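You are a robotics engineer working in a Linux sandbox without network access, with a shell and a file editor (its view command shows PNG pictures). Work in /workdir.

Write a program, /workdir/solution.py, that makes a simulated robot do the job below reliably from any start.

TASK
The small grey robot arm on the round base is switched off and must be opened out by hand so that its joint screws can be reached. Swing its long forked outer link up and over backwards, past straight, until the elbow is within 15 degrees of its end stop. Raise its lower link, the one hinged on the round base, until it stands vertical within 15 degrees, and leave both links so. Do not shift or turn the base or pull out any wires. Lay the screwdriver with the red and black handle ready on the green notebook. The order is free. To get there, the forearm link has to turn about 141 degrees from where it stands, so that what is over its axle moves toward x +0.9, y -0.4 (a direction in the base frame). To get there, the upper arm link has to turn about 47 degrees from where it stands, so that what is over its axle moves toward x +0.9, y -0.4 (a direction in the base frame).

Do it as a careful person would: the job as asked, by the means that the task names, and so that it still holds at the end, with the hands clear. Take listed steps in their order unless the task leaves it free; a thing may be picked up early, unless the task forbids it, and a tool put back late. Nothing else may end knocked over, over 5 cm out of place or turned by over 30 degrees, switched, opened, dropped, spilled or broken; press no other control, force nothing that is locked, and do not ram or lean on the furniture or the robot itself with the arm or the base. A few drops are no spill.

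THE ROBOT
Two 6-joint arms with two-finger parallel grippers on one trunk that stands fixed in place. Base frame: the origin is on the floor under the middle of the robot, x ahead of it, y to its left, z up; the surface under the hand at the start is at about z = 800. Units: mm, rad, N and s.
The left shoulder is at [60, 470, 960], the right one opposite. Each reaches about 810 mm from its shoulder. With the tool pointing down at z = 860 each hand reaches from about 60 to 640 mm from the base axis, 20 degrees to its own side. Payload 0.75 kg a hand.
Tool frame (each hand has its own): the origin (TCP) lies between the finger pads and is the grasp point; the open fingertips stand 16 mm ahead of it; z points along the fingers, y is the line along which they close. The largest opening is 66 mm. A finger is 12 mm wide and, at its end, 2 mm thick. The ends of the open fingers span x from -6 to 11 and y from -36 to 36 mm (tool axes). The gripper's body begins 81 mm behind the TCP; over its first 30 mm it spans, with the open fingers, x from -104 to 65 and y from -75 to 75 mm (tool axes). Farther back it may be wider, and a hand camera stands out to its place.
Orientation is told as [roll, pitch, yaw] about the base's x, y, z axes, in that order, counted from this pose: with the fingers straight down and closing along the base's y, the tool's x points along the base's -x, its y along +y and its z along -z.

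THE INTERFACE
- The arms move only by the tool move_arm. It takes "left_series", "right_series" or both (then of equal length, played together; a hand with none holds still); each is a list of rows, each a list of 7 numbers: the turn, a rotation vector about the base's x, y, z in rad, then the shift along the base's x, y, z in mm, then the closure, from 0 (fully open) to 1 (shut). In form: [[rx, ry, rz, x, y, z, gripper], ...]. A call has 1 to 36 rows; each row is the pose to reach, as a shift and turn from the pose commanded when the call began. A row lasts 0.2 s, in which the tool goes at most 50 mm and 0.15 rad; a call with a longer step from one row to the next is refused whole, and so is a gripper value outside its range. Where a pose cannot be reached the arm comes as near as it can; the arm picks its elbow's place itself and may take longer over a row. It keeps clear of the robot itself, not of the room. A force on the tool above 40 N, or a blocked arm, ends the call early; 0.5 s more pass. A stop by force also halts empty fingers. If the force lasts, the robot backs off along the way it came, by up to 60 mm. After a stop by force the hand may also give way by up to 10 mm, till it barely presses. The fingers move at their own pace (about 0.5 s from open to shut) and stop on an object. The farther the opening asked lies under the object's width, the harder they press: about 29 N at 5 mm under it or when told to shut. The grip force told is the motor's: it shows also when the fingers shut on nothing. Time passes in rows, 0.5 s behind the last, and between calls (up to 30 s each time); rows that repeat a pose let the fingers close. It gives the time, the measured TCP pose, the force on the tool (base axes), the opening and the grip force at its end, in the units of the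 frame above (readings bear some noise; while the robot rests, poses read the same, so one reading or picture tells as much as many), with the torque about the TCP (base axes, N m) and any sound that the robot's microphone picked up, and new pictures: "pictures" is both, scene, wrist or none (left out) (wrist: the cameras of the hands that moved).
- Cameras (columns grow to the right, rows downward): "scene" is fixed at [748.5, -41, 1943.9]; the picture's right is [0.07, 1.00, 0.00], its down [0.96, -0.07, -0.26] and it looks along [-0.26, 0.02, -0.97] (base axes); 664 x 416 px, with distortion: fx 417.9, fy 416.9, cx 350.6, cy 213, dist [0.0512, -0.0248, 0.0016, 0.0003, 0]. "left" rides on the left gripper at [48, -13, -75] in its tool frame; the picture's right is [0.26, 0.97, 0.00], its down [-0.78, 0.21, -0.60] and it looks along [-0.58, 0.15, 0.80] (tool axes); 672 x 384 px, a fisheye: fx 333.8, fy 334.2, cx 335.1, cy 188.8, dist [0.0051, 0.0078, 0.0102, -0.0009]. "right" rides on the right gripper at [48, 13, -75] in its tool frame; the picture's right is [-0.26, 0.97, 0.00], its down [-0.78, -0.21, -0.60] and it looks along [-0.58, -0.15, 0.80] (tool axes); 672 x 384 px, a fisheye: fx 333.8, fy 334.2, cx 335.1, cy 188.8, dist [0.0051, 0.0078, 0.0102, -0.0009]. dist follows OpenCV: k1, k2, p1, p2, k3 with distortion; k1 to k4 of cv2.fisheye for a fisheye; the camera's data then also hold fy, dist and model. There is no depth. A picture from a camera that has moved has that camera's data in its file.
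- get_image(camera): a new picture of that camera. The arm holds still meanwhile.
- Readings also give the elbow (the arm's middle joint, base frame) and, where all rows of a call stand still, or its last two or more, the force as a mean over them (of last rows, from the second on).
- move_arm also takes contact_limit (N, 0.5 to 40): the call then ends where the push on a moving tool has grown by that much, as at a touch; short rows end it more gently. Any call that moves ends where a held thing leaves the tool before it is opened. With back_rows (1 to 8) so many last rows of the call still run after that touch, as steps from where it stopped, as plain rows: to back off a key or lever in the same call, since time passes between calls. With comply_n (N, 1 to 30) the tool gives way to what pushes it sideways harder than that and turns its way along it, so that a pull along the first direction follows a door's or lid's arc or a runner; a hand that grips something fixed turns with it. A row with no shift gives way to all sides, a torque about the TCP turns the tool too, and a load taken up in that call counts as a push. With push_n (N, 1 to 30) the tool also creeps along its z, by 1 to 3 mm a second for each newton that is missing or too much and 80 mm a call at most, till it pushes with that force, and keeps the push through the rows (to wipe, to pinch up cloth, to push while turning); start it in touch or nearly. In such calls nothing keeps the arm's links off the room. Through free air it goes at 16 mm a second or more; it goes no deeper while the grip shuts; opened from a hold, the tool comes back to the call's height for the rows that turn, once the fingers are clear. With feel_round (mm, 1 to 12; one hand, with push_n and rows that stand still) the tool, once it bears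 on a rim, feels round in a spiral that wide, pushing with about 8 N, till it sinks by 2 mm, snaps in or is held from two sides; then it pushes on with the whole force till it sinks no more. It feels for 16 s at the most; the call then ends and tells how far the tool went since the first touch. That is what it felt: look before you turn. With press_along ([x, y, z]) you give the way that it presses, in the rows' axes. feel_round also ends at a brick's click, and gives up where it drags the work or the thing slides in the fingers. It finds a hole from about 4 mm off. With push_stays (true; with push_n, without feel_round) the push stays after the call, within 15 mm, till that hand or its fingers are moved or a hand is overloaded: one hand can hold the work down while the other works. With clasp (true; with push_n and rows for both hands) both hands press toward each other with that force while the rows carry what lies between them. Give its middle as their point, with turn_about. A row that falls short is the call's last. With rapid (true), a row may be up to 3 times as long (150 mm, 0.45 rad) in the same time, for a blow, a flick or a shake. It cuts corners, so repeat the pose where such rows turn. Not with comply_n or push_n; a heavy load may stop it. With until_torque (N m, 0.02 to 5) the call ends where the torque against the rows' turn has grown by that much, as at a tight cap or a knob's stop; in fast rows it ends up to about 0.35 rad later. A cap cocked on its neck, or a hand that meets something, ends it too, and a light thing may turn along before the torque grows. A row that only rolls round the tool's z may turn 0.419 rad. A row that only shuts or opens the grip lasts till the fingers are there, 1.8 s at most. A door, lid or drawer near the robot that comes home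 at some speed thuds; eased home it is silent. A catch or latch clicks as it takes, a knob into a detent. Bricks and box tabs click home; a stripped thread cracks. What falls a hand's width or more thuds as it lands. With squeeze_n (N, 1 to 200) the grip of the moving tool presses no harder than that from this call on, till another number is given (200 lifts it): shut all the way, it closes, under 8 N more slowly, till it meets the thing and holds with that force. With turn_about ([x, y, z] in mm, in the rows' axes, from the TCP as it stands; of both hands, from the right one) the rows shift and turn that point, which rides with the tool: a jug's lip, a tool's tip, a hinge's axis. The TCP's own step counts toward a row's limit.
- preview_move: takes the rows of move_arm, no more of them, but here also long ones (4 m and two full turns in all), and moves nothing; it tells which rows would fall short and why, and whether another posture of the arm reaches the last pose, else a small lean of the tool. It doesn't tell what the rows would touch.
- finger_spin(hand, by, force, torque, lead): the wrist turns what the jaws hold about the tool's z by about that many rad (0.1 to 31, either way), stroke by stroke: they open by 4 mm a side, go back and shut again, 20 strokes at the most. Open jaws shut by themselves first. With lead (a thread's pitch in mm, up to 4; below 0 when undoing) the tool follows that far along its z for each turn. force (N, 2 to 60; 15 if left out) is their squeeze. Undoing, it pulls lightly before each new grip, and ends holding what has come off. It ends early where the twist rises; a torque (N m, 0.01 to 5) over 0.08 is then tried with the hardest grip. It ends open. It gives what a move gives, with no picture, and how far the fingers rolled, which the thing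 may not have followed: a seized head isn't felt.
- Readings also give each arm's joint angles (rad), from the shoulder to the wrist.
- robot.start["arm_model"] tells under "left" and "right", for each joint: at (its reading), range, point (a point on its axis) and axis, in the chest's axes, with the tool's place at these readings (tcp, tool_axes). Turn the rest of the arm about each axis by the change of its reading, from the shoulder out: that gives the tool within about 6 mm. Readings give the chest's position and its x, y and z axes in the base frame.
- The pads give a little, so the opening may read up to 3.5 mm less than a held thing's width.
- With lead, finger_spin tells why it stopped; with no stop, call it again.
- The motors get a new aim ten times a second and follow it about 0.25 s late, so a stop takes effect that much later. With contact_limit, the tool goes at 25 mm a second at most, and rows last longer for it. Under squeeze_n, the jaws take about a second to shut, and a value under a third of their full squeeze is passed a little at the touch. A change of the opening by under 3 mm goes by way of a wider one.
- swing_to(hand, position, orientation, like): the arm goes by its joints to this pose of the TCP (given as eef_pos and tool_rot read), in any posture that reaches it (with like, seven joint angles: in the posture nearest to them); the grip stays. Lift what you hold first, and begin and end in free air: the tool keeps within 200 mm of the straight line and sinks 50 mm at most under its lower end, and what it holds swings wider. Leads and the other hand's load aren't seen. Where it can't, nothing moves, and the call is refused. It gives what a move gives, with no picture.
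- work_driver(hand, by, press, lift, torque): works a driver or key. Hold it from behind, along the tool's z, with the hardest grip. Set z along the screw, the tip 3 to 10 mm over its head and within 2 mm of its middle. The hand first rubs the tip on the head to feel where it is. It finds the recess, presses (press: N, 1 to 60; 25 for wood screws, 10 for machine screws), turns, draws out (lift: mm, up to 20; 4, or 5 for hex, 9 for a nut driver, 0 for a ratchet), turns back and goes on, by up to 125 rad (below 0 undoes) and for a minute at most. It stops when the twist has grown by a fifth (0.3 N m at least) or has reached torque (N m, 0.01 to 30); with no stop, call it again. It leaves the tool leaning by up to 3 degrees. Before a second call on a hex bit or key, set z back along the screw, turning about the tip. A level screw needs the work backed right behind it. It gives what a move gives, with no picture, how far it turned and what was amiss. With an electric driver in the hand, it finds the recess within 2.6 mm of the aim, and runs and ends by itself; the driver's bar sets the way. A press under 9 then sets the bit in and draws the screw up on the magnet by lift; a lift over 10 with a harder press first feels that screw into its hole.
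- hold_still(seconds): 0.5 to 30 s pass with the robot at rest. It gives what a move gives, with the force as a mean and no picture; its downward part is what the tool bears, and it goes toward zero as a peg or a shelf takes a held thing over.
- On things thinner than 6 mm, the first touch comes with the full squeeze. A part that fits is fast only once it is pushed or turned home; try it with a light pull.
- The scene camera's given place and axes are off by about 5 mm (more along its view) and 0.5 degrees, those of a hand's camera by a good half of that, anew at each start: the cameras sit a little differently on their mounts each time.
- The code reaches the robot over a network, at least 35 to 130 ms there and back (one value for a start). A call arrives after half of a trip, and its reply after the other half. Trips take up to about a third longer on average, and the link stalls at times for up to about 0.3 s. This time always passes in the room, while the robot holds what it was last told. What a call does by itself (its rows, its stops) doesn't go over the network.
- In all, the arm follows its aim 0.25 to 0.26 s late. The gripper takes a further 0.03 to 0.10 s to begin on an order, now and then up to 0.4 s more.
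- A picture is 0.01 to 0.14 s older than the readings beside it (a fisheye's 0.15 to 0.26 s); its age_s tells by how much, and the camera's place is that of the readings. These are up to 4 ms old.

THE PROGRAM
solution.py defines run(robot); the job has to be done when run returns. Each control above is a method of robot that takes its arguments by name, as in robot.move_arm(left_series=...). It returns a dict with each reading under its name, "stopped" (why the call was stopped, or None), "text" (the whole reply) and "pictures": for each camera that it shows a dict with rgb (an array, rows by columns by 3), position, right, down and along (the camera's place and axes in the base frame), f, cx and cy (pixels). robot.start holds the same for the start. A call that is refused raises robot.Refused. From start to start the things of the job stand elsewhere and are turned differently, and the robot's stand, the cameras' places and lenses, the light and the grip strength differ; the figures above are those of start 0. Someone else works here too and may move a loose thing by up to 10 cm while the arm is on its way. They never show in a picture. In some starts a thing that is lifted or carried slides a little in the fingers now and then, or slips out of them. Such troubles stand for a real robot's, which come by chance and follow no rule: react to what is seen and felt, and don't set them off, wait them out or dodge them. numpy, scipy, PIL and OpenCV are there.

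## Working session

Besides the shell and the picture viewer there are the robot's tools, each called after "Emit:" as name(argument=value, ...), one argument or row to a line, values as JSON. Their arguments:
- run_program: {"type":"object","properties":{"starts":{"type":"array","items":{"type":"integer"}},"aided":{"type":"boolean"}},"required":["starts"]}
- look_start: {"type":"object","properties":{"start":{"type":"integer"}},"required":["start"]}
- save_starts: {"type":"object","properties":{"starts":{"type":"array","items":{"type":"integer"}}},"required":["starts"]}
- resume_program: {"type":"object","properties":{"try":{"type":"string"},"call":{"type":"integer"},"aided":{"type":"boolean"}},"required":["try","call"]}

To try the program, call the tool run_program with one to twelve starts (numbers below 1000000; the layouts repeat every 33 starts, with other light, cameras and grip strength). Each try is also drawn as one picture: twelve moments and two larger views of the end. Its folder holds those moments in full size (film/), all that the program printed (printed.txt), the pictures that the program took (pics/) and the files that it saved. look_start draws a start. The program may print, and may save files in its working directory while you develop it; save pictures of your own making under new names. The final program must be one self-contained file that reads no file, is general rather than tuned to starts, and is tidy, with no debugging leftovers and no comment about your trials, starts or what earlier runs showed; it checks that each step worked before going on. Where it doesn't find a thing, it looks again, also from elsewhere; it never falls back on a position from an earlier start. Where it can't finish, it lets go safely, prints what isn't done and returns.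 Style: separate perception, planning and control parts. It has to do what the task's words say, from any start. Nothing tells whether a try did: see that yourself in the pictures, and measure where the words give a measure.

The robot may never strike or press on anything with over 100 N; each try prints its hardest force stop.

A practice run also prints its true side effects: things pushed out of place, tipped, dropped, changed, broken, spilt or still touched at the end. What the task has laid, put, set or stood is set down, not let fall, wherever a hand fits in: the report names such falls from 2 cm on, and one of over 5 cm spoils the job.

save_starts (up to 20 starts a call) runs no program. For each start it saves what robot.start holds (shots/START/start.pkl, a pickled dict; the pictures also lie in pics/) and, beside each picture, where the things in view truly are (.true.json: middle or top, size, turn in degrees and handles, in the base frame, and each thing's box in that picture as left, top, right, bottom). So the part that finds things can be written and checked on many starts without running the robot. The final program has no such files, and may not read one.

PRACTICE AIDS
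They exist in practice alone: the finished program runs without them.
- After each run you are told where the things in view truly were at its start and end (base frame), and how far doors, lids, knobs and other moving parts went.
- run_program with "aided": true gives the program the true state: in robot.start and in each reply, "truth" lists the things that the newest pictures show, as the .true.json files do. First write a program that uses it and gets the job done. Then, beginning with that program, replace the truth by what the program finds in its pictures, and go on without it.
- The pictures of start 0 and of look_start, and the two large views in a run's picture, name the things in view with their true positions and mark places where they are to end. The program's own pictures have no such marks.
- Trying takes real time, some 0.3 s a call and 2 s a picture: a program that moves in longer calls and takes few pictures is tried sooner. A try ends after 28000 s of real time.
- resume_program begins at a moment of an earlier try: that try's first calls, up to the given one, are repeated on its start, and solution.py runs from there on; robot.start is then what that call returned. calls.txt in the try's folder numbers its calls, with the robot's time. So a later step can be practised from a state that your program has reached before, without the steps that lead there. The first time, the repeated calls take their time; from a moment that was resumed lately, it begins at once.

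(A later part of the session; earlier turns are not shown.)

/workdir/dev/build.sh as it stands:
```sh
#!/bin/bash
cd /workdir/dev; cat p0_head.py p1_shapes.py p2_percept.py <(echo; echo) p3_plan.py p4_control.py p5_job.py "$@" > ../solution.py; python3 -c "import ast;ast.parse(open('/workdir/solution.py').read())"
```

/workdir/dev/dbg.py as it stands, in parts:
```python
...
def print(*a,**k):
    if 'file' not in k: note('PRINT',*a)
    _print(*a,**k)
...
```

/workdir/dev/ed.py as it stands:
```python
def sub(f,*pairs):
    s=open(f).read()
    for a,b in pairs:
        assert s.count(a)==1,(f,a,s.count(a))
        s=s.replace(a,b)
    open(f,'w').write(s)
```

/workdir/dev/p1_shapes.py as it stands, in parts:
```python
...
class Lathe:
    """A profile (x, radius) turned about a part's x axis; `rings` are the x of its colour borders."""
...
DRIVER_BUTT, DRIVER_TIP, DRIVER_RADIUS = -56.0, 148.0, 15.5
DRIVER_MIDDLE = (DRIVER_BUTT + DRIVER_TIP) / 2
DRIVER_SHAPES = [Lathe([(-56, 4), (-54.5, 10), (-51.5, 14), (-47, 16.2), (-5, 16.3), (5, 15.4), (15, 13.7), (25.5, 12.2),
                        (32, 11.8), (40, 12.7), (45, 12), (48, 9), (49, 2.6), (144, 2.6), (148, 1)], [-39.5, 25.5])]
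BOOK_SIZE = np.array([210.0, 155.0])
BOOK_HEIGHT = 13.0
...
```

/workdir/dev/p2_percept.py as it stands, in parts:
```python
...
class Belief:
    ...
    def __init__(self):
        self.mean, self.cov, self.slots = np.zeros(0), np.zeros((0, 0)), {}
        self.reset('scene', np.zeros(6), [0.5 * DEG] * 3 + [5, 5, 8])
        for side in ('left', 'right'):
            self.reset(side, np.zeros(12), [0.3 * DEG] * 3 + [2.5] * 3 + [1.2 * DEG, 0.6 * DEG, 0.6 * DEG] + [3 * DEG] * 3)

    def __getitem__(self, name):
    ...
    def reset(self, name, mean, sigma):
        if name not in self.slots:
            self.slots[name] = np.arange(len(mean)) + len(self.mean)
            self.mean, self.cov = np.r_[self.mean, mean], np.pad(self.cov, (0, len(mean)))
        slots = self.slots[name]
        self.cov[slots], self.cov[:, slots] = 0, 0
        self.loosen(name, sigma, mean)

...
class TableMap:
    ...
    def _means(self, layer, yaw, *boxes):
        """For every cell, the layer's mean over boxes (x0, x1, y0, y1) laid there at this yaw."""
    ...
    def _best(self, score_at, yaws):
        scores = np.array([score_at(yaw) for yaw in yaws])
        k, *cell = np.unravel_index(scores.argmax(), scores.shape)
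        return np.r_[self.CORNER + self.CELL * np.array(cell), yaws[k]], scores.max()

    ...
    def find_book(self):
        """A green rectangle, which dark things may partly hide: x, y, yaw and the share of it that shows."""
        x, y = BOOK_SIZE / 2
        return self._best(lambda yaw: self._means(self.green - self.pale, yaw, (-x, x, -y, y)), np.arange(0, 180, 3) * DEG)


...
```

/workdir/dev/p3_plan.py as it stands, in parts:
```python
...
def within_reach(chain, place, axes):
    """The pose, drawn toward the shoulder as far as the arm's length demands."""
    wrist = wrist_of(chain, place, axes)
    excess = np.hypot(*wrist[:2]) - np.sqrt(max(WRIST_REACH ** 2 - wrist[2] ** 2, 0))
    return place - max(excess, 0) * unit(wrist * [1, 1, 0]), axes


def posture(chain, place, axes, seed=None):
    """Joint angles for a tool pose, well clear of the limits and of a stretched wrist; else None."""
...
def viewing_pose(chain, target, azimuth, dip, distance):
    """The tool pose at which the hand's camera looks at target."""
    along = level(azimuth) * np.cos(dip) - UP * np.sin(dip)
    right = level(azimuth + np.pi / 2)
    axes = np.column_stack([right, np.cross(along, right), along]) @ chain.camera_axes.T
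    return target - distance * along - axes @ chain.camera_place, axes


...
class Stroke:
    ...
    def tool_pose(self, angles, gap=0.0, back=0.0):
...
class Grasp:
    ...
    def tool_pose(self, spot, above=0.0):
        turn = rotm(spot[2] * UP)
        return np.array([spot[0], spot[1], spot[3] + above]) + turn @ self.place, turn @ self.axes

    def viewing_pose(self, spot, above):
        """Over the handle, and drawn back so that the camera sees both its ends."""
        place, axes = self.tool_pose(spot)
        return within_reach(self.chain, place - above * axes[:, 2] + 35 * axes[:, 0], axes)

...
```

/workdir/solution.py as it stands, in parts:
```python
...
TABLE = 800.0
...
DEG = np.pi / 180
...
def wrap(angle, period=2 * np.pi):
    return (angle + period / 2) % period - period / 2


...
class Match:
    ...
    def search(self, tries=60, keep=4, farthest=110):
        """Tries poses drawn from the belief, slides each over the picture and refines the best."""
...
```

```bash
cd /workdir/dev && cat p3_plan.py p4_control.py
```

```text
# -------------------------------------------------------------- planning

WRIST_BEHIND = 200.0
WRIST_REACH = 586.0
END_STOP = 45.2 * DEG
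HALF_RAISED = 66 * DEG
VERTICAL = 88 * DEG
CARRY_LIFT = 30.0
PARKING = np.array([0.0, -0.3, 1.45, 0.0, 1.9, 0.0])
HAND_POINTS = np.array([(2, 36, 16), (2, -36, 16), (0, 75, -81), (0, -75, -81), (0, 75, -111), (0, -75, -111),
                        (65, 0, -75), (65, 0, -125), (-104, 0, -81), (-104, 0, -125),
                        (40, 0, -200), (-40, 0, -200), (0, 40, -200), (0, -40, -200)], float)


def wrist_of(chain, place, axes):
    """The wrist's place, counted from the shoulder."""
    return place - WRIST_BEHIND * axes[:, 2] - chain.points[1]


def within_reach(chain, place, axes):
    """The pose, drawn toward the shoulder as far as the arm's length demands."""
    wrist = wrist_of(chain, place, axes)
    excess = np.hypot(*wrist[:2]) - np.sqrt(max(WRIST_REACH ** 2 - wrist[2] ** 2, 0))
    return place - max(excess, 0) * unit(wrist * [1, 1, 0]), axes


def posture(chain, place, axes, seed=None):
    """Joint angles for a tool pose, well clear of the limits and of a stretched wrist; else None."""
    wrist = wrist_of(chain, place, axes)
    if np.linalg.norm(wrist) > WRIST_REACH + 5:
        return None
    seeds = [[np.arctan2(wrist[1], wrist[0]), 0.6, 1.1, twist, 1.2, roll] for twist in (0, 1.5) for roll in (0, -2, 2)]
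    for seed in seeds if seed is None else [seed]:
        joints = chain.solve(place, axes, seed)
        if joints is not None and joints[4] > 0.15 and (np.abs(joints - chain.limits.T) > 0.12).all():
            return joints
    return None


def postures_along(chain, poses, seed=None):
    """Joint angles for a row of tool poses, each near the one before."""
    path = []
    for pose in poses:
        seed = posture(chain, *pose, seed)
        if seed is None:
            raise Trouble('the %s hand cannot reach there' % chain.side)
        path.append(seed)
    return path


def clearance(chain, joints, arm):
    """The hand's distance from the things on the table and from the room in which the small arm swings."""
    tcp, tool = chain.pose(joints)
    points = tcp + HAND_POINTS @ tool.T
    back, aside, height = ((points - [*arm[:2], TABLE]) @ rotm(arm[2] * UP)).T
    overhang = 200 if arm[3] + arm[4] < 100 * DEG else 70
    swing = np.maximum.reduce([-45 - aside, -overhang - back, height - 330])
    wiring = np.maximum(-65 - back, height - 65)
    return min(swing.min(), wiring.min(), height.min() - 35)


def route(chain, start, goal, arm):
    """Waypoints in joint space that keep the hand clear on its way."""
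    def drawn_in(joints):
        tcp, tool = chain.pose(joints)
        tcp = tcp - 100 * level(joints[0]) + UP * max(0, min(120, TABLE + 300 - tcp[2]))
        return posture(chain, tcp, tool, joints)

    needed = min(25, clearance(chain, start, arm) - 5, clearance(chain, goal, arm) - 5)
    first, last, home = drawn_in(start), drawn_in(goal), PARKING
    for vias in ([], [first], [last], [first, last], [first, home], [home, last], [home], [first, home, last]):
        if all(via is not None for via in vias):
            stops = [start, *vias, goal]
            if all(clearance(chain, joints, arm) >= needed
                   for a, b in zip(stops, stops[1:]) for joints in np.linspace(a, b, 20)):
                return stops[1:]
    raise Trouble('no free way for the %s hand' % chain.side)


def viewing_pose(chain, target, azimuth, dip, distance):
    """The tool pose at which the hand's camera looks at target."""
    along = level(azimuth) * np.cos(dip) - UP * np.sin(dip)
    right = level(azimuth + np.pi / 2)
    axes = np.column_stack([right, np.cross(along, right), along]) @ chain.camera_axes.T
    return target - distance * along - axes @ chain.camera_place, axes


def table_view(chain, x, y):
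    """A posture from which the hand's camera looks down on a place on the table, or None."""
    target = np.array([x, y, TABLE])
    x, y, _ = target - chain.points[1]
    return posture(chain, *viewing_pose(chain, target, np.arctan2(y, x), (65 if np.hypot(x, y) < 560 else 50) * DEG, 350))


def small_arm_views(chain, arm):
    """Postures from which the small arm is seen whole, the best first."""
    middle = placed(small_arm_parts(arm), [0, 1, 2], [(0, 0, 0), (UPPER_LENGTH, 0, 0), (110, 0, 0)]).mean(0)
    views = [posture(chain, *viewing_pose(chain, middle, arm[2] + azimuth * DEG, dip * DEG, distance))
             for azimuth, dip, distance in ((40, 38, 330), (72, 25, 320), (58, 15, 360), (50, 30, 400))]
    return [joints for joints in views if joints is not None and clearance(chain, joints, arm) > 20]


class Stroke:
    """One push on the edge of the fork's near plate, with the tool lying along the hinge axis.

    While the fork hangs low, a pad of the open hand lifts it. From there on the back of the shut
    fingers pushes: their slope keeps the turntable from turning. At the elbow's stop the same
    push raises the upper arm, and the fingers slide inward, which presses the base to the table.
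    The last part, near the end of the hand's reach, is pushed on the fork's narrow waist, behind
    the turntable's axis; there the fingers also draw back a little, to leave the turntable still.
    """

    DEPTH = 22.0
    STAND_OFF = 110.0

    def __init__(self, chain, arm):
        self.chain, self.arm = chain, arm
        upper, bend = arm[3:]
        self.shut = upper + bend > 20 * DEG
        self.waist = upper > HALF_RAISED - 6 * DEG and bend > END_STOP - 6 * DEG
        if not self.shut:
            self.angles = [(upper, b) for b in np.arange(bend - 11 * DEG, 44 * DEG - upper, 4 * DEG)]
        else:
            last = max(upper, VERTICAL if self.waist else HALF_RAISED)
            self.angles = [(upper, b) for b in np.arange(bend - (16 if self.waist else 10) * DEG, END_STOP, 3.5 * DEG)]
            self.angles += [(a, END_STOP) for a in np.linspace(upper, last, 1 + round((last - upper) / (2 * DEG)))]

    def tool_pose(self, angles, gap=0.0, back=0.0):
        arm = np.r_[self.arm[:3], angles]
        elevation = sum(angles)
        along, ahead, hinge = link_axes(arm[2], elevation).T
        if self.waist:
            radius, depth = (np.interp(angles[0], [self.arm[3], VERTICAL], ends) for ends in ([60, 48], [24, 19]))
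            aim = hinge + 0.15 * ahead
            touch = np.array([2.5, 7.5 + 0.27 * (depth - self.DEPTH), 16 - depth])
        elif self.shut:
            radius = np.interp(angles[0], [43 * DEG, HALF_RAISED], [114, 96])
            aim = hinge + ahead * np.interp(elevation, [30 * DEG, 85 * DEG], [0.2, 0.08])
            touch = np.array([2.5, 7.5, 16 - self.DEPTH])
        else:
            radius = 103
            aim = hinge + along * np.interp(elevation, [-53 * DEG, -17 * DEG, 10 * DEG], [0.46, 0.18, 0])
            touch = np.array([2.5, -33, 16 - self.DEPTH])
        half_width = 8.6 if self.waist else 12.1
        edge = elbow_place(arm) + radius * along - (half_width + gap) * ahead - FORK_SIDE * hinge
        for slant in np.arange(0, 1.2, 0.01):
            axes = frame(aim + slant * (level(arm[2]) + 0.2 * UP), ahead)
            place = edge - axes @ touch
            if np.linalg.norm(wrist_of(self.chain, place, axes)) < WRIST_REACH:
                break
        return place - back * axes[:, 2], axes

    def postures(self):
        """Joint angles for the way in, the push and the way out."""
        first, last = self.angles[0], self.angles[-1]
        way_in = [self.tool_pose(first, 0, back) for back in (self.STAND_OFF, 75, 50, 35, 22, 10, 0)]
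        push = [self.tool_pose(angles) for angles in self.angles]
        way_out = [self.tool_pose(last, gap, back) for gap, back in
                   ((5, 0), (11, 0), (11, 15), (11, 35), (11, 70), (11, self.STAND_OFF))]
        path = postures_along(self.chain, way_in + push + way_out)
        return path[:len(way_in)], path[len(way_in):-len(way_out)], path[-len(way_out):]


class Grasp:
    """A hold on the screwdriver's handle, with the fingertips just clear of what it lies on.

    The hand's camera faces the tip or, flipped, the butt. The tool leans along the handle and
    tilts across it to reach farther. A spot is the screwdriver's x, y, yaw and z.
    """

    FINGERTIP_ROOM = 6.5
    LOOK_HEIGHTS = 115.0, 60.0

    def __init__(self, chain, flipped, lean, tilt):
        self.chain = chain
        self.axes = rotm([tilt, 0, 0]) @ rotm([0, lean, 0]) @ frame(-UP, np.array([0, -1.0 if flipped else 1.0, 0]))
        lowest = min((self.axes @ [x, y, 16])[2] for x in (-6, 11) for y in (-36, 36))
        self.place = self.axes[:, 2] / self.axes[2, 2] * (self.FINGERTIP_ROOM - DRIVER_RADIUS - lowest)
        self.cost = 0.3 * flipped + (lean / (24 * DEG)) ** 2 + (tilt / (7 * DEG)) ** 2

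    def tool_pose(self, spot, above=0.0):
        turn = rotm(spot[2] * UP)
        return np.array([spot[0], spot[1], spot[3] + above]) + turn @ self.place, turn @ self.axes

    def viewing_pose(self, spot, above):
        """Over the handle, and drawn back so that the camera sees both its ends."""
        place, axes = self.tool_pose(spot)
        return within_reach(self.chain, place - above * axes[:, 2] + 35 * axes[:, 0], axes)

    def way_down(self, spot):
        return [within_reach(self.chain, *self.tool_pose(spot, above)) for above in (45, 25, 10)] + [self.tool_pose(spot)]

    def posture_at(self, spot):
        """Joint angles at the grip, if the hand can also look from above and has room to turn; else None."""
        joints = posture(self.chain, *self.tool_pose(spot))
        if joints is None or abs(joints[5]) > self.chain.limits[5, 1] - 0.3:
            return None
        views = [posture(self.chain, *self.viewing_pose(spot, above), joints) for above in self.LOOK_HEIGHTS]
        return joints if all(view is not None for view in views) else None

    def reaches(self, spot, margin):
        return np.linalg.norm(wrist_of(self.chain, *self.tool_pose(spot, CARRY_LIFT))) < WRIST_REACH - margin

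    def spot_at(self, place, axes):
        turn = axes @ self.axes.T
        x, y, z = place - turn @ self.place
        return np.array([x, y, np.arctan2(turn[1, 0], turn[0, 0]), z])


def grasps_of(chain):
    return [Grasp(chain, flipped, lean * DEG, tilt * DEG)
            for flipped, lean, tilt in product((False, True), (0, 12, -12, 24, -24), (0, 7, -7, 13, -13))]


class Transfer:
    """Chooses hand, grasp and way for the screwdriver.

    Where no one grasp reaches both its place and the notebook, it is first laid down on the
    table between the arms, to be gripped anew.
    """

    RELAY_COST = 2.5
    MARGIN = 14.0

    def __init__(self, grasps, book, arm):
        self.grasps, self.goals = grasps, []
        self.tip_range = 215.0, min(570.0, arm[0] - 100)
        for askew in (0, 15, -15, 30, -30, 42, -42):
            for yaw in book[2] + askew * DEG + np.array([0, np.pi]):
                place = along_driver(np.r_[book[:2], yaw], -DRIVER_MIDDLE)[0]
                self.goals.append(((askew / 36) ** 2, np.r_[place, yaw, TABLE + BOOK_HEIGHT + DRIVER_RADIUS]))
        self.goals += self._relays(book)

    def _relays(self, book):
        onward = sorted(((grasp.cost + cost, grasp) for grasp in self.grasps for cost, spot in self.goals
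                         if grasp.reaches(spot, 2 * self.MARGIN)), key=lambda option: option[0])
        grasps = {grasp: cost for cost, grasp in onward[::-1]}
        relays = []
        for x, y, yaw in product((300, 340, 380), range(-180, 181, 45), np.arange(0, 360, 30) * DEG):
            spot = np.array([x, y, yaw, TABLE + DRIVER_RADIUS])
            line = along_driver(spot, DRIVER_BUTT, 0, 50, 100, DRIVER_TIP)
            if (depth_in_book(book, line) < [-40, -65, -40, -30, -30]).all() and 240 < line[-1, 0] < self.tip_range[1]:
                costs = [cost for grasp, cost in grasps.items() if grasp.reaches(spot, 2 * self.MARGIN)]
                if costs:
                    relays.append((self.RELAY_COST + min(costs), spot))
        return relays

    def _options(self, grasp, spot, margin):
        return [(grasp.cost + cost + abs(wrap(goal[2] - spot[2])) / 4 + np.hypot(*(goal - spot)[:2]) / 500, grasp, goal)
                for cost, goal in self.goals if grasp.reaches(goal, margin)]

    def _way(self, grasp, joints, spot, goal):
        """Postures that lift the screwdriver a little and carry it, with its tip over free table."""
        short = wrap(goal[2] - spot[2])
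        for turn in (short, short - np.copysign(2 * np.pi, short)):
            count = 2 + int(max(np.hypot(*(goal - spot)[:2]), 110 * abs(turn)) / 25)
            spots = np.linspace([*spot[:3], TABLE + DRIVER_RADIUS], [*goal[:2], spot[2] + turn, TABLE + DRIVER_RADIUS], count)
            tips = spots[:, 0] + DRIVER_TIP * np.cos(spots[:, 2])
            ends = [*self.tip_range, tips[0], tips[-1]]
            spots[:, 0] += np.clip(tips, min(ends), max(ends)) - tips
            try:
                return postures_along(grasp.chain, [grasp.tool_pose(each, CARRY_LIFT) for each in spots], joints)
            except Trouble:
                continue
        return None

    def choose_grasp(self, spot):
        options = [option for grasp in self.grasps if grasp.reaches(spot, self.MARGIN)
                   for option in self._options(grasp, spot, self.MARGIN)]
        postures = {}
        for _, grasp, goal in sorted(options, key=lambda option: option[0]):
            if grasp not in postures:
                postures[grasp] = grasp.posture_at(spot)
            if postures[grasp] is not None and self._way(grasp, postures[grasp], spot, goal):
                return grasp
        raise Trouble('the screwdriver or the notebook is out of reach')

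    def choose_way(self, grasp, joints):
        """The goal for the screwdriver as it is held now, and the postures that lead there."""
        spot = grasp.spot_at(*grasp.chain.pose(joints))
        for _, _, goal in sorted(self._options(grasp, spot, 0), key=lambda option: option[0]):
            way = self._way(grasp, joints, spot, goal)
            if way:
                return goal, way
        raise Trouble('the notebook is out of reach')


def lies_ready(driver, book):
    return np.linalg.norm(along_driver(driver, DRIVER_MIDDLE)[0] - book[:2]) < 28


def needs_push(arm):
    return arm[3] < VERTICAL - 7 * DEG or arm[4] < END_STOP - 6 * DEG


def stands_open(arm):
    return abs(arm[3] - 90 * DEG) < 12 * DEG and arm[4] > END_STOP - 12 * DEG


# --------------------------------------------------------------- control

class Blocked(Trouble):
    """A move was stopped by a force."""


class Hand:
    """Moves one arm in joint space, and makes up for its joints' offsets, sag and friction."""

    FRICTION_LAG = np.array([0.004, 0.021, 0.007, 0.004, 0.005, 0.004])

    def __init__(self, robot, belief, side):
        self.robot, self.belief, self.side = robot, belief, side
        self.chain = Chain(robot.start, side)
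        self.reply = robot.start
        self.command = self.readings
        self.sag = np.zeros(6)
        self.closure = 0.0

    @property
    def readings(self):
        return self.chain.joints_in(self.reply)

    @property
    def joints(self):
        return self.readings + self.belief[self.side][6:]

    @property
    def gap(self):
        return self.reply[self.side + '_finger_gap']

    @property
    def holds_handle(self):
        return self.closure == 1 and 24 < self.gap < 40

    def pose(self):
        return self.chain.pose(self.joints)

    def _send(self, goal, row_length=30.0, **options):
        count = 1 + int(np.abs(goal - self.command).max() / 0.14)
        while True:
            path = np.linspace(self.command, goal, count + 1)
            poses = [self.chain.pose(joints) for joints in path]
            if all(np.linalg.norm(b[0] - a[0]) < row_length and np.linalg.norm(rotv(b[1] @ a[1].T)) < 0.12
                   for a, b in zip(poses, poses[1:])):
                break
            count += 1 + count // 8
        for first in range(0, count, 36):
            origin, *rest = poses[first:first + 37]
            rows = [[*rotv(axes @ origin[1].T).tolist(), *(place - origin[0]).tolist(), self.closure]
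                    for place, axes in rest]
            self.reply = self.robot.move_arm(**{self.side + '_series': rows}, **options)
            self.command = path[first + len(rest)]
            if self.reply['stopped']:
                self.command, self.sag = self.readings, np.zeros(6)
                raise Blocked(self.reply['stopped'])

    def step(self, joints, row_length=30.0):
        before = self.readings
        goal = joints - self.belief[self.side][6:]
        lead = self.FRICTION_LAG * np.clip((goal - before) / 0.004, -1, 1)
        self._send(np.clip(goal - self.sag + lead, *(self.chain.limits + [0.01, -0.01]).T), row_length)
        error, travel = self.readings - self.command, self.readings - before
        moved = np.abs(travel) > 0.004
        self.sag = np.where(moved, self.sag + 0.7 * (error + self.FRICTION_LAG * np.sign(travel) - self.sag),
                            np.clip(self.sag, error - self.FRICTION_LAG, error + self.FRICTION_LAG))
        self.sag -= 0.003 * np.sign(goal - before) * (~moved & (np.abs(goal - before) > 0.005))

    def settle(self, joints, tolerance=3.0, tries=3, row_length=30.0):
        for _ in range(tries):
            self.step(joints, row_length)
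            if np.linalg.norm(self.pose()[0] - self.chain.pose(joints)[0]) < tolerance:
                break

    def travel(self, goal):
        for joints in route(self.chain, self.joints, goal, self.belief['arm']):
            self.settle(joints, 8, 2)

    def withdraw(self, way):
        """Draws the hand out along a direction, as far as it goes."""
        place, axes = self.pose()
        for distance in (15, 40, 75, 110):
            joints = posture(self.chain, *within_reach(self.chain, place + distance * way, axes), self.joints)
            if joints is None:
                break
            self.step(joints)

    def park(self):
        if np.abs(self.joints - PARKING).max() > 0.3:
            self.travel(PARKING)

    def grip(self, closure):
        if closure != self.closure:
            self.closure = closure
            self._send(self.command)

    def rest(self):
        self.reply = self.robot.hold_still(seconds=0.5)

    def look(self):
        self.rest()
        return View(self.robot.get_image(camera=self.side)['pictures'][self.side], self.chain, self.readings)
```

```bash
cd /workdir/dev && cat p5_job.py; cat dbg.py; cat ../sum.py
```

```text
# ------------------------------------------------------------------- job

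class SmallArmJob:
    """Opens the small arm out with the right hand, stroke by stroke, measuring it in between."""

    NAME = 'opening out the small arm'
    TOLD = [np.arctan2(-0.4, 0.9), (90 - 47) * DEG, END_STOP - 141 * DEG]
    ON_THE_WAY = ([(43 * DEG, bend) for bend in np.linspace(TOLD[2], END_STOP, 8)]
                  + [(upper * DEG, END_STOP) for upper in (58, 73, 88)])

    def __init__(self, cell):
        self.cell, self.belief, self.hand = cell, cell.belief, cell.hands['right']
        self.belief.reset('arm', [700, -280, *self.TOLD], [1, 1, DEG, DEG, DEG])
        self.in_sight = False

    def find(self):
        guesses = [[x, y, *self.belief['arm'][2:]] for x in (760, 620) for y in range(-560, 1, 140)]
        sigma = [35, 35, 6 * DEG, 4 * DEG, 4 * DEG]
        views = [(self.hand, viewing_pose(self.hand.chain, np.array([700, y, TABLE + 80]), 0.3, 40 * DEG, 480))
                 for y in (-200, -400)]
        for view in self.cell.outlooks([(hand, posture(hand.chain, *pose)) for hand, pose in views]):
            if locate_small_arm(self.belief, view, guesses, sigma, 20 if view.chain else 10):
                self.in_sight = True
                return
        raise Trouble('the small arm was not found')

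    def measure(self, angles=None, doubt=2 * DEG):
        arm = self.belief['arm']
        guesses = [[*arm[:3], *each] for each in angles or [arm[3:]]]
        if locate_small_arm(self.belief, self.hand.look(), guesses, [2, 2, 0.4 * doubt, doubt, doubt]):
            return
        guesses = [[*arm[:3], *each] for each in self.ON_THE_WAY]
        for joints in small_arm_views(self.hand.chain, arm):
            self.hand.travel(joints)
            if locate_small_arm(self.belief, self.hand.look(), guesses, [15, 15, 6 * DEG, 6 * DEG, 8 * DEG], 60, 1):
                return
        self.in_sight = False
        raise Trouble('the small arm was lost from sight')

    def push(self):
        hand = self.hand
        hand.travel(Stroke(hand.chain, self.belief['arm']).postures()[0][0])
        self.measure()
        stroke = Stroke(hand.chain, self.belief['arm'])
        way_in, push, way_out = stroke.postures()
        hand.travel(way_in[0])
        hand.grip(float(stroke.shut))
        for joints in way_in:
            hand.settle(joints, 3, 2)
        for joints in push:
            hand.step(joints, 10)
        for joints in way_out:
            hand.step(joints)
        hand.grip(0.0)
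        self.measure(stroke.angles[::-3], 4 * DEG)

    def do(self):
        if not self.in_sight:
            self.find()
        for joints in small_arm_views(self.hand.chain, self.belief['arm'])[:2]:
            self.hand.travel(joints)
            self.measure()
        for _ in range(6):
            if needs_push(self.belief['arm']):
                self.push()
        if not stands_open(self.belief['arm']):
            raise Trouble('the small arm does not stand open')

    def let_go(self):
        if clearance(self.hand.chain, self.hand.joints, self.belief['arm']) < 20:
            self.hand.withdraw(-self.hand.pose()[1][:, 2])
        self.hand.grip(0.0)

    def still_done(self):
        arm = self.belief['arm']
        return (locate_small_arm(self.belief, self.cell.scene(), [arm], [3, 3, 2 * DEG, 3 * DEG, 3 * DEG])
                and stands_open(self.belief['arm']))


class ScrewdriverJob:
    """Lays the screwdriver on the middle of the notebook."""

    NAME = 'laying the screwdriver on the notebook'
    AJAR = 0.27

    def __init__(self, cell):
        self.cell, self.belief = cell, cell.belief
        self.grasps = [grasp for hand in cell.hands.values() for grasp in grasps_of(hand.chain)]
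        self.hand, self.grasp = cell.hands['right'], None

    def transfer(self):
        return Transfer(self.grasps, self.belief['book'], self.belief['arm'])

    def survey(self):
        views = [(self.cell.hands[side], table_view(self.cell.hands[side].chain, x, y)) for side, x, y in
                 (('right', 380, -200), ('right', 380, -50), ('left', 380, 200), ('left', 380, 50))]
        missing = [locate_book, locate_driver]
        for view in self.cell.outlooks(views):
            missing = [locate for locate in missing if not locate(self.belief, view)]
            if not missing:
                return
        raise Trouble('the %s was not found' % ('notebook' if locate_book in missing else 'screwdriver'))

    def align_cameras(self):
        """A look at the notebook through both cameras ties the hand's frame to the scene's."""
        joints = table_view(self.hand.chain, *self.belief['book'][:2])
        if joints is not None:
            self.hand.travel(joints)
            locate_book(self.belief, self.cell.scene())
            locate_book(self.belief, self.hand.look())

    def pick(self):
        hand, grasp = self.hand, self.grasp
        joints, = postures_along(hand.chain, [grasp.tool_pose(self.belief['driver'])])
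        for above in grasp.LOOK_HEIGHTS:
            expected = self.belief['driver']
            joints, = postures_along(hand.chain, [grasp.viewing_pose(expected, above)], joints)
            hand.travel(joints)
            if not locate_driver(self.belief, hand.look()):
                raise Trouble('the screwdriver is no longer in view')
            change = self.belief['driver'] - expected
            if np.hypot(*change[:2]) > 30 or abs(wrap(change[2])) > 15 * DEG:
                raise Trouble('the screwdriver lies elsewhere now')
        for joints in postures_along(hand.chain, grasp.way_down(self.belief['driver']), joints):
            hand.settle(joints, 2.5)
        if not handle_in_place(self.belief, hand.look()):
            raise Trouble('the handle is not between the fingers')
        hand.grip(1.0)
        if not hand.holds_handle:
            raise Trouble('the fingers missed the handle')

    def carry(self):
        """Takes the screwdriver over its goal, and follows the notebook if that is moved meanwhile."""
        for _ in range(3):
            book = self.belief['book']
            goal, way = self.transfer().choose_way(self.grasp, self.hand.joints)
            self.hand.settle(way[0], 4, 3, 12)
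            for joints in way[1:]:
                self.check_hold()
                self.hand.step(joints, 15)
            locate_book(self.belief, self.cell.scene())
            change = self.belief['book'] - book
            if np.hypot(*change[:2]) < 12 and abs(wrap(change[2], np.pi)) < 10 * DEG:
                return goal
        raise Trouble('the notebook does not lie still')

    def check_hold(self):
        if not self.hand.holds_handle:
            raise Trouble('the screwdriver slipped out')

    def set_down(self, spot):
        way = [self.grasp.tool_pose(spot, above) for above in (9, 0)]
        for joints in postures_along(self.hand.chain, way, self.hand.joints):
            self.check_hold()
            self.hand.settle(joints, 2, 3, 6)

    def release(self):
        """The fingers open only just enough until they have risen, so that they drag nothing along."""
        self.hand.grip(min(self.hand.closure, self.AJAR))
        if self.hand.pose()[0][2] < TABLE + 100:
            self.hand.withdraw(UP)
        self.hand.grip(0.0)

    def do(self):
        for _ in range(4):
            self.survey()
            if lies_ready(self.belief['driver'], self.belief['book']):
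                return
            self.grasp = self.transfer().choose_grasp(self.belief['driver'][:4])
            self.hand = self.cell.hands[self.grasp.chain.side]
            self.align_cameras()
            try:
                self.pick()
            except Trouble:
                self.grasp.cost += 0.4
                raise
            self.set_down(self.carry())
            self.release()
        raise Trouble('the screwdriver does not stay on the notebook')

    def let_go(self):
        hand = self.hand
        hand.rest()
        try:
            if hand.holds_handle:
                spot = self.grasp.spot_at(*hand.pose())
                over_book = (depth_in_book(self.belief['book'], along_driver(spot, -45, 0, 40)) > -10).any()
                self.set_down(np.r_[spot[:3], TABLE + DRIVER_RADIUS + BOOK_HEIGHT * over_book])
        finally:
            self.release()


class Cell:
    """The robot's two hands and its fixed camera, with what is known about the things before it."""

    def __init__(self, robot):
        self.robot, self.belief = robot, Belief()
        self.hands = {side: Hand(robot, self.belief, side) for side in ('right', 'left')}
        self.troubles = (Trouble, robot.Refused)

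    def scene(self):
        return View(self.robot.get_image(camera='scene')['pictures']['scene'])

    def park(self):
        for hand in self.hands.values():
            hand.park()

    def outlooks(self, postures):
        """Views to search in, one by one: the scene camera's, then one from each (hand, joint angles)."""
        self.park()
        yield self.scene()
        for hand, joints in postures:
            if joints is not None:
                hand.travel(joints)
                yield hand.look()
                hand.park()

    def succeeds(self, step):
        try:
            return step() is not False
        except self.troubles as trouble:
            print('Trouble:', trouble)
            return False

    def work(self, job, attempts):
        for _ in range(attempts):
            if self.succeeds(job.do):
                return True
            self.succeeds(job.let_go)
        return False


def run(robot):
    cell = Cell(robot)
    small_arm, screwdriver = SmallArmJob(cell), ScrewdriverJob(cell)
    done = {small_arm: cell.work(small_arm, 4), screwdriver: cell.work(screwdriver, 8)}
    cell.succeeds(cell.park)
    if done[small_arm] and not cell.succeeds(small_arm.still_done):
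        done[small_arm] = cell.work(small_arm, 2)
        cell.succeeds(cell.park)
    for job, finished in done.items():
        print('Done:' if finished else 'NOT done:', job.NAME)


import pickle,os,time
np.set_printoptions(suppress=True,precision=1,linewidth=170)
OUT=open('out.txt','w');TRUTH={}
def note(*a): print(TRUTH.get('n'),*a,file=OUT);OUT.flush()
class Spy:
    def __init__(s,r): s.r=r;s.start=r.start;s.Refused=r.Refused;s.n=0;TRUTH.update({t['name']:t for t in r.start.get('truth',[])})
    def __getattr__(s,k):
        def f(**kw):
            s.n+=1;r=getattr(s.r,k)(**kw)
            TRUTH.update({t['name']:dict(t,n=s.n) for t in r.get('truth',[])});TRUTH['n']=s.n
            if 'short by' in r['text'] or r.get('stopped'): note('!!',r.get('stopped'),[l[:200] for l in r['text'].split('\n') if 'short by' in l][:1])
            if r.get('sound') or 'sound' in r['text']: note('sound',[l[:200] for l in r['text'].split('\n') if 'sound' in l][:1])
            return r
        return f
def tr(name,*keys):
    t=TRUTH.get(name)
    if not t or t.get('n',0)!=TRUTH.get('n',0): return '-'
    return ' '.join(str(t.get(k)).replace('.0,',',').replace('.0]',']') for k in keys)
def armtruth(): return ' '.join([tr('upper arm link','now'),tr('forearm link','now'),tr('arm turntable','now'),tr('small robot arm','centre','yaw','tilt')])
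def part_support(m):
    n,_,px,no,w=m.outline(m.state);e,c=m.view.nearest_edges(px,no,1.5);a=c/(1+(e/1.05)**2);f=sample(m.view.free,px[None])[0]
    return ' '.join('%.2f(%.1f)'%((w*a)[n==k].sum()/max((w*f)[n==k].sum(),1e-6),(w*f)[n==k].sum()/max(w[n==k].sum(),1e-6)) for k in range(3))
_adopt=adopt_if_found
def adopt_if_found(belief,m,needed):
    name=[k for k,v in MODELS.items() if v is m.parts][0];src=m.view.source;p=m.state[:m.count].copy()
    if name=='arm': p=np.r_[p[:2],np.degrees(p[2:])+[0,0,134.8]];t=armtruth()+' parts '+part_support(m)
    else:
        if name=='driver': p[:2]=along_driver(p,DRIVER_MIDDLE)[0];p[4]/=DEG
        p[2]=np.degrees(wrap(p[2]));t=tr('cross screwdriver' if name=='driver' else 'notebook','centre','yaw','tilt')
    note(name,src,'%.2f'%m.support,'fresh' if m.cov[0,0]>1500 else 'kept %.0f'%m.surprise(m.state),p,'dq',np.degrees(m.state[m.count+6:-6]),'|',t)
    uv=m.outline(m.state)[2];im=m.view.rgb.copy()
    for u in uv[::2]: cv2.circle(im,tuple(int(x) for x in np.round(np.clip(u,-999,999))),0,(255,0,255),-1)
    cv2.imwrite('m%03d_%s_%s.png'%(TRUTH.get('n',0),name,src),im[...,::-1])
    return _adopt(belief,m,needed)
def spy_on(cls,name,say):
    f=getattr(cls,name)
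    def g(self,*a,**k):
        r=f(self,*a,**k);note(name,say(self,r,*a));return r
    setattr(cls,name,g)
spy_on(TableMap,'find_book',lambda s,r:'%.2f'%r[1]);spy_on(TableMap,'find_driver',lambda s,r:'%.2f'%r[1])
spy_on(Transfer,'choose_grasp',lambda s,g,spot:(g.chain.side,np.round(g.axes[:,2],2).tolist(),'flip' if g.axes[0,0]>0 else '',round(g.cost,1)))
spy_on(Transfer,'choose_way',lambda s,r,*a:(np.round(r[0]/[1,1,DEG,1]),len(r[1])))
spy_on(Hand,'grip',lambda s,r,c:(s.side,c,s.gap,s.pose()[0],tr('cross screwdriver','centre','yaw','tilt','foot_top_z')))
_hip=handle_in_place
def handle_in_place(b,v):
    r=_hip(b,v);out=[]
    for dx,dy in ((-85,0),(-40,0),(-20,0),(-10,0),(10,0),(20,0),(40,0),(85,0),(0,-20),(0,-8),(0,8),(0,20)):
        c=b.copy();D=b['driver'];c.mean[c.slots['driver'][:2]]+=rotm(D[2]*UP)[:2,:2]@[dx,dy];out.append(int(_hip(c,v)))
    note('in_place',r,out);cv2.imwrite('g%03d.png'%TRUTH['n'],v.rgb[...,::-1]);return r
_check=ScrewdriverJob.check_hold
def _ch(self):
    if os.environ.get('X') or VERBOSE: note('  carry',self.hand.gap,self.hand.pose()[0],tr('cross screwdriver','centre','yaw','tilt','foot_top_z'))
    _check(self)
ScrewdriverJob.check_hold=_ch
VERBOSE=False
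_print=print
def print(*a,**k):
    if 'file' not in k: note('PRINT',*a)
    _print(*a,**k)
_run=_full=run
def run(robot): _run(Spy(robot))
import json,pickle,numpy as np,glob
for s in range(33):
    try: t=json.load(open(f'shots/{s}/pics/000_scene.true.json'))['things']
    except: continue
    d=pickle.load(open(f'shots/{s}/start.pkl','rb'))
    T={x['name']:x for x in t}
    f=T.get('forearm link');u=T.get('upper arm link');sd=T.get('cross screwdriver');n=T.get('notebook')
    print(s,'sh',u['pivot'],'el',f['pivot'],'ax',u['axis'],'u',u['now'],'f',f['now'],'| sd',sd['centre'],sd['yaw'],'| nb',n['centre'],n['yaw'], '|',d['chest position'], [k for k in T if k not in('forearm link','upper arm link','cross screwdriver','notebook','square usb plug')])
```

```bash
cd /workdir && python3 - <<'E'
import ast,re,collections
src=open('solution.py').read()
t=ast.parse(src)
defs=[]
for n in ast.walk(t):
    if isinstance(n,(ast.FunctionDef,ast.ClassDef)): defs.append(n.name)
    if isinstance(n,ast.Assign):
        for x in n.targets:
            for y in ast.walk(x):
                if isinstance(y,ast.Name): defs.append(y.id)
                if isinstance(y,ast.Attribute): defs.append(y.attr)
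words=collections.Counter(re.findall(r'\w+',src))
print('used once:',sorted({d for d in defs if words[d]<2}))
for i,l in enumerate(src.split('\n'),1):
    if len(l)>120: print(i,len(l),l[:60])
print([ (i,l) for i,l in enumerate(src.split('\n'),1) if re.search(r'open\(|truth|pickle|imwrite|start ?\d|trial',l) and 'trial.' not in l and 'trial =' not in l and '(trial' not in l])
print(repr(src[-120:]))
E
grep -n "^# ---" -B3 solution.py | head -60
```

```text
used once: ['__getitem__', 'run']
208 121 DRIVER_SHAPES = [Lathe([(-56, 4), (-54.5, 10), (-51.5, 14), 
387 123             self.reset(side, np.zeros(12), [0.3 * DEG] * 3 +
560 123         return self._best(lambda yaw: self._means(self.green
726 122     return posture(chain, *viewing_pose(chain, target, np.ar
825 122         return [within_reach(self.chain, *self.tool_pose(spo
891 126             spots = np.linspace([*spot[:3], TABLE + DRIVER_R
[(930, 'def stands_open(arm):'), (1103, "        if not stands_open(self.belief['arm']):"), (1114, "                and stands_open(self.belief['arm']))")]
"ucceeds(cell.park)\n    for job, finished in done.items():\n        print('Done:' if finished else 'NOT done:', job.NAME)\n"
17-    """A step could not be done."""
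18-
19-
20:# -------------------------------------------------------------- geometry
--
98-        return None
99-
100-
101:# ---------------------------------------------------------------- shapes
--
280-MODELS = {'arm': small_arm_parts, 'driver': driver_parts, 'book': book_parts}
281-
282-
283:# ------------------------------------------------------------ perception
--
632-    return len(red) > 0.2 * len(collar) and (grip[:, 0] < 0.75 * np.median(red[:, 0])).sum() > 0.6 * len(grip)
633-
634-
635:# -------------------------------------------------------------- planning
--
931-    return abs(arm[3] - 90 * DEG) < 12 * DEG and arm[4] > END_STOP - 12 * DEG
932-
933-
934:# --------------------------------------------------------------- control
--
1035-        return View(self.robot.get_image(camera=self.side)['pictures'][self.side], self.chain, self.readings)
1036-
1037-
1038:# ------------------------------------------------------------------- job
```

```bash
cd /workdir/dev && cat ed.py && python3 - <<'E'
from ed import sub
sub('p1_shapes.py',("""DRIVER_SHAPES = [Lathe([(-56, 4), (-54.5, 10), (-51.5, 14), (-47, 16.2), (-5, 16.3), (5, 15.4), (15, 13.7), (25.5, 12.2),
                        (32, 11.8), (40, 12.7), (45, 12), (48, 9), (49, 2.6), (144, 2.6), (148, 1)], [-39.5, 25.5])]
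""","""DRIVER_PROFILE = [(-56, 4), (-54.5, 10), (-51.5, 14), (-47, 16.2), (-5, 16.3), (5, 15.4), (15, 13.7), (25.5, 12.2),
                  (32, 11.8), (40, 12.7), (45, 12), (48, 9), (49, 2.6), (144, 2.6), (148, 1)]
DRIVER_SHAPES = [Lathe(DRIVER_PROFILE, [-39.5, 25.5])]
"""))
sub('p2_percept.py',("""        for side in ('left', 'right'):
            self.reset(side, np.zeros(12), [0.3 * DEG] * 3 + [2.5] * 3 + [1.2 * DEG, 0.6 * DEG, 0.6 * DEG] + [3 * DEG] * 3)
""","""        mount, joints = [0.3 * DEG] * 3 + [2.5] * 3, [1.2 * DEG, 0.6 * DEG, 0.6 * DEG] + [3 * DEG] * 3
        for side in ('left', 'right'):
            self.reset(side, np.zeros(12), mount + joints)
"""),("""        x, y = BOOK_SIZE / 2
        return self._best(lambda yaw: self._means(self.green - self.pale, yaw, (-x, x, -y, y)), np.arange(0, 180, 3) * DEG)
""","""        (x, y), layer = BOOK_SIZE / 2, self.green - self.pale
        return self._best(lambda yaw: self._means(layer, yaw, (-x, x, -y, y)), np.arange(0, 180, 3) * DEG)
"""))
sub('p3_plan.py',("""    return posture(chain, *viewing_pose(chain, target, np.arctan2(y, x), (65 if np.hypot(x, y) < 560 else 50) * DEG, 350))
""","""    dip = (65 if np.hypot(x, y) < 560 else 50) * DEG
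    return posture(chain, *viewing_pose(chain, target, np.arctan2(y, x), dip, 350))
"""),("""        return [within_reach(self.chain, *self.tool_pose(spot, above)) for above in (45, 25, 10)] + [self.tool_pose(spot)]
""","""        approach = [within_reach(self.chain, *self.tool_pose(spot, above)) for above in (45, 25, 10)]
        return approach + [self.tool_pose(spot)]
"""),("""            spots = np.linspace([*spot[:3], TABLE + DRIVER_RADIUS], [*goal[:2], spot[2] + turn, TABLE + DRIVER_RADIUS], count)
""","""            spots = np.linspace([*spot[:3], lying], [*goal[:2], spot[2] + turn, lying], count)
"""),("""        short = wrap(goal[2] - spot[2])
""","""        short, lying = wrap(goal[2] - spot[2]), TABLE + DRIVER_RADIUS
"""))
sub('p5_job.py',("""    \"\"\"Opens the small arm out with the right hand, stroke by stroke, measuring it in between.\"\"\"
""","""    \"\"\"Opens the small arm out with the right hand, stroke by stroke, measuring it in between.

    Until the small arm has been found, its believed place only keeps the hands out of the far right of the table.
    \"\"\"
"""))
E
./build.sh && awk 'length>120' ../solution.py | wc -l
```

```text
def sub(f,*pairs):
    s=open(f).read()
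    for a,b in pairs:
        assert s.count(a)==1,(f,a,s.count(a))
        s=s.replace(a,b)
    open(f,'w').write(s)
0
```

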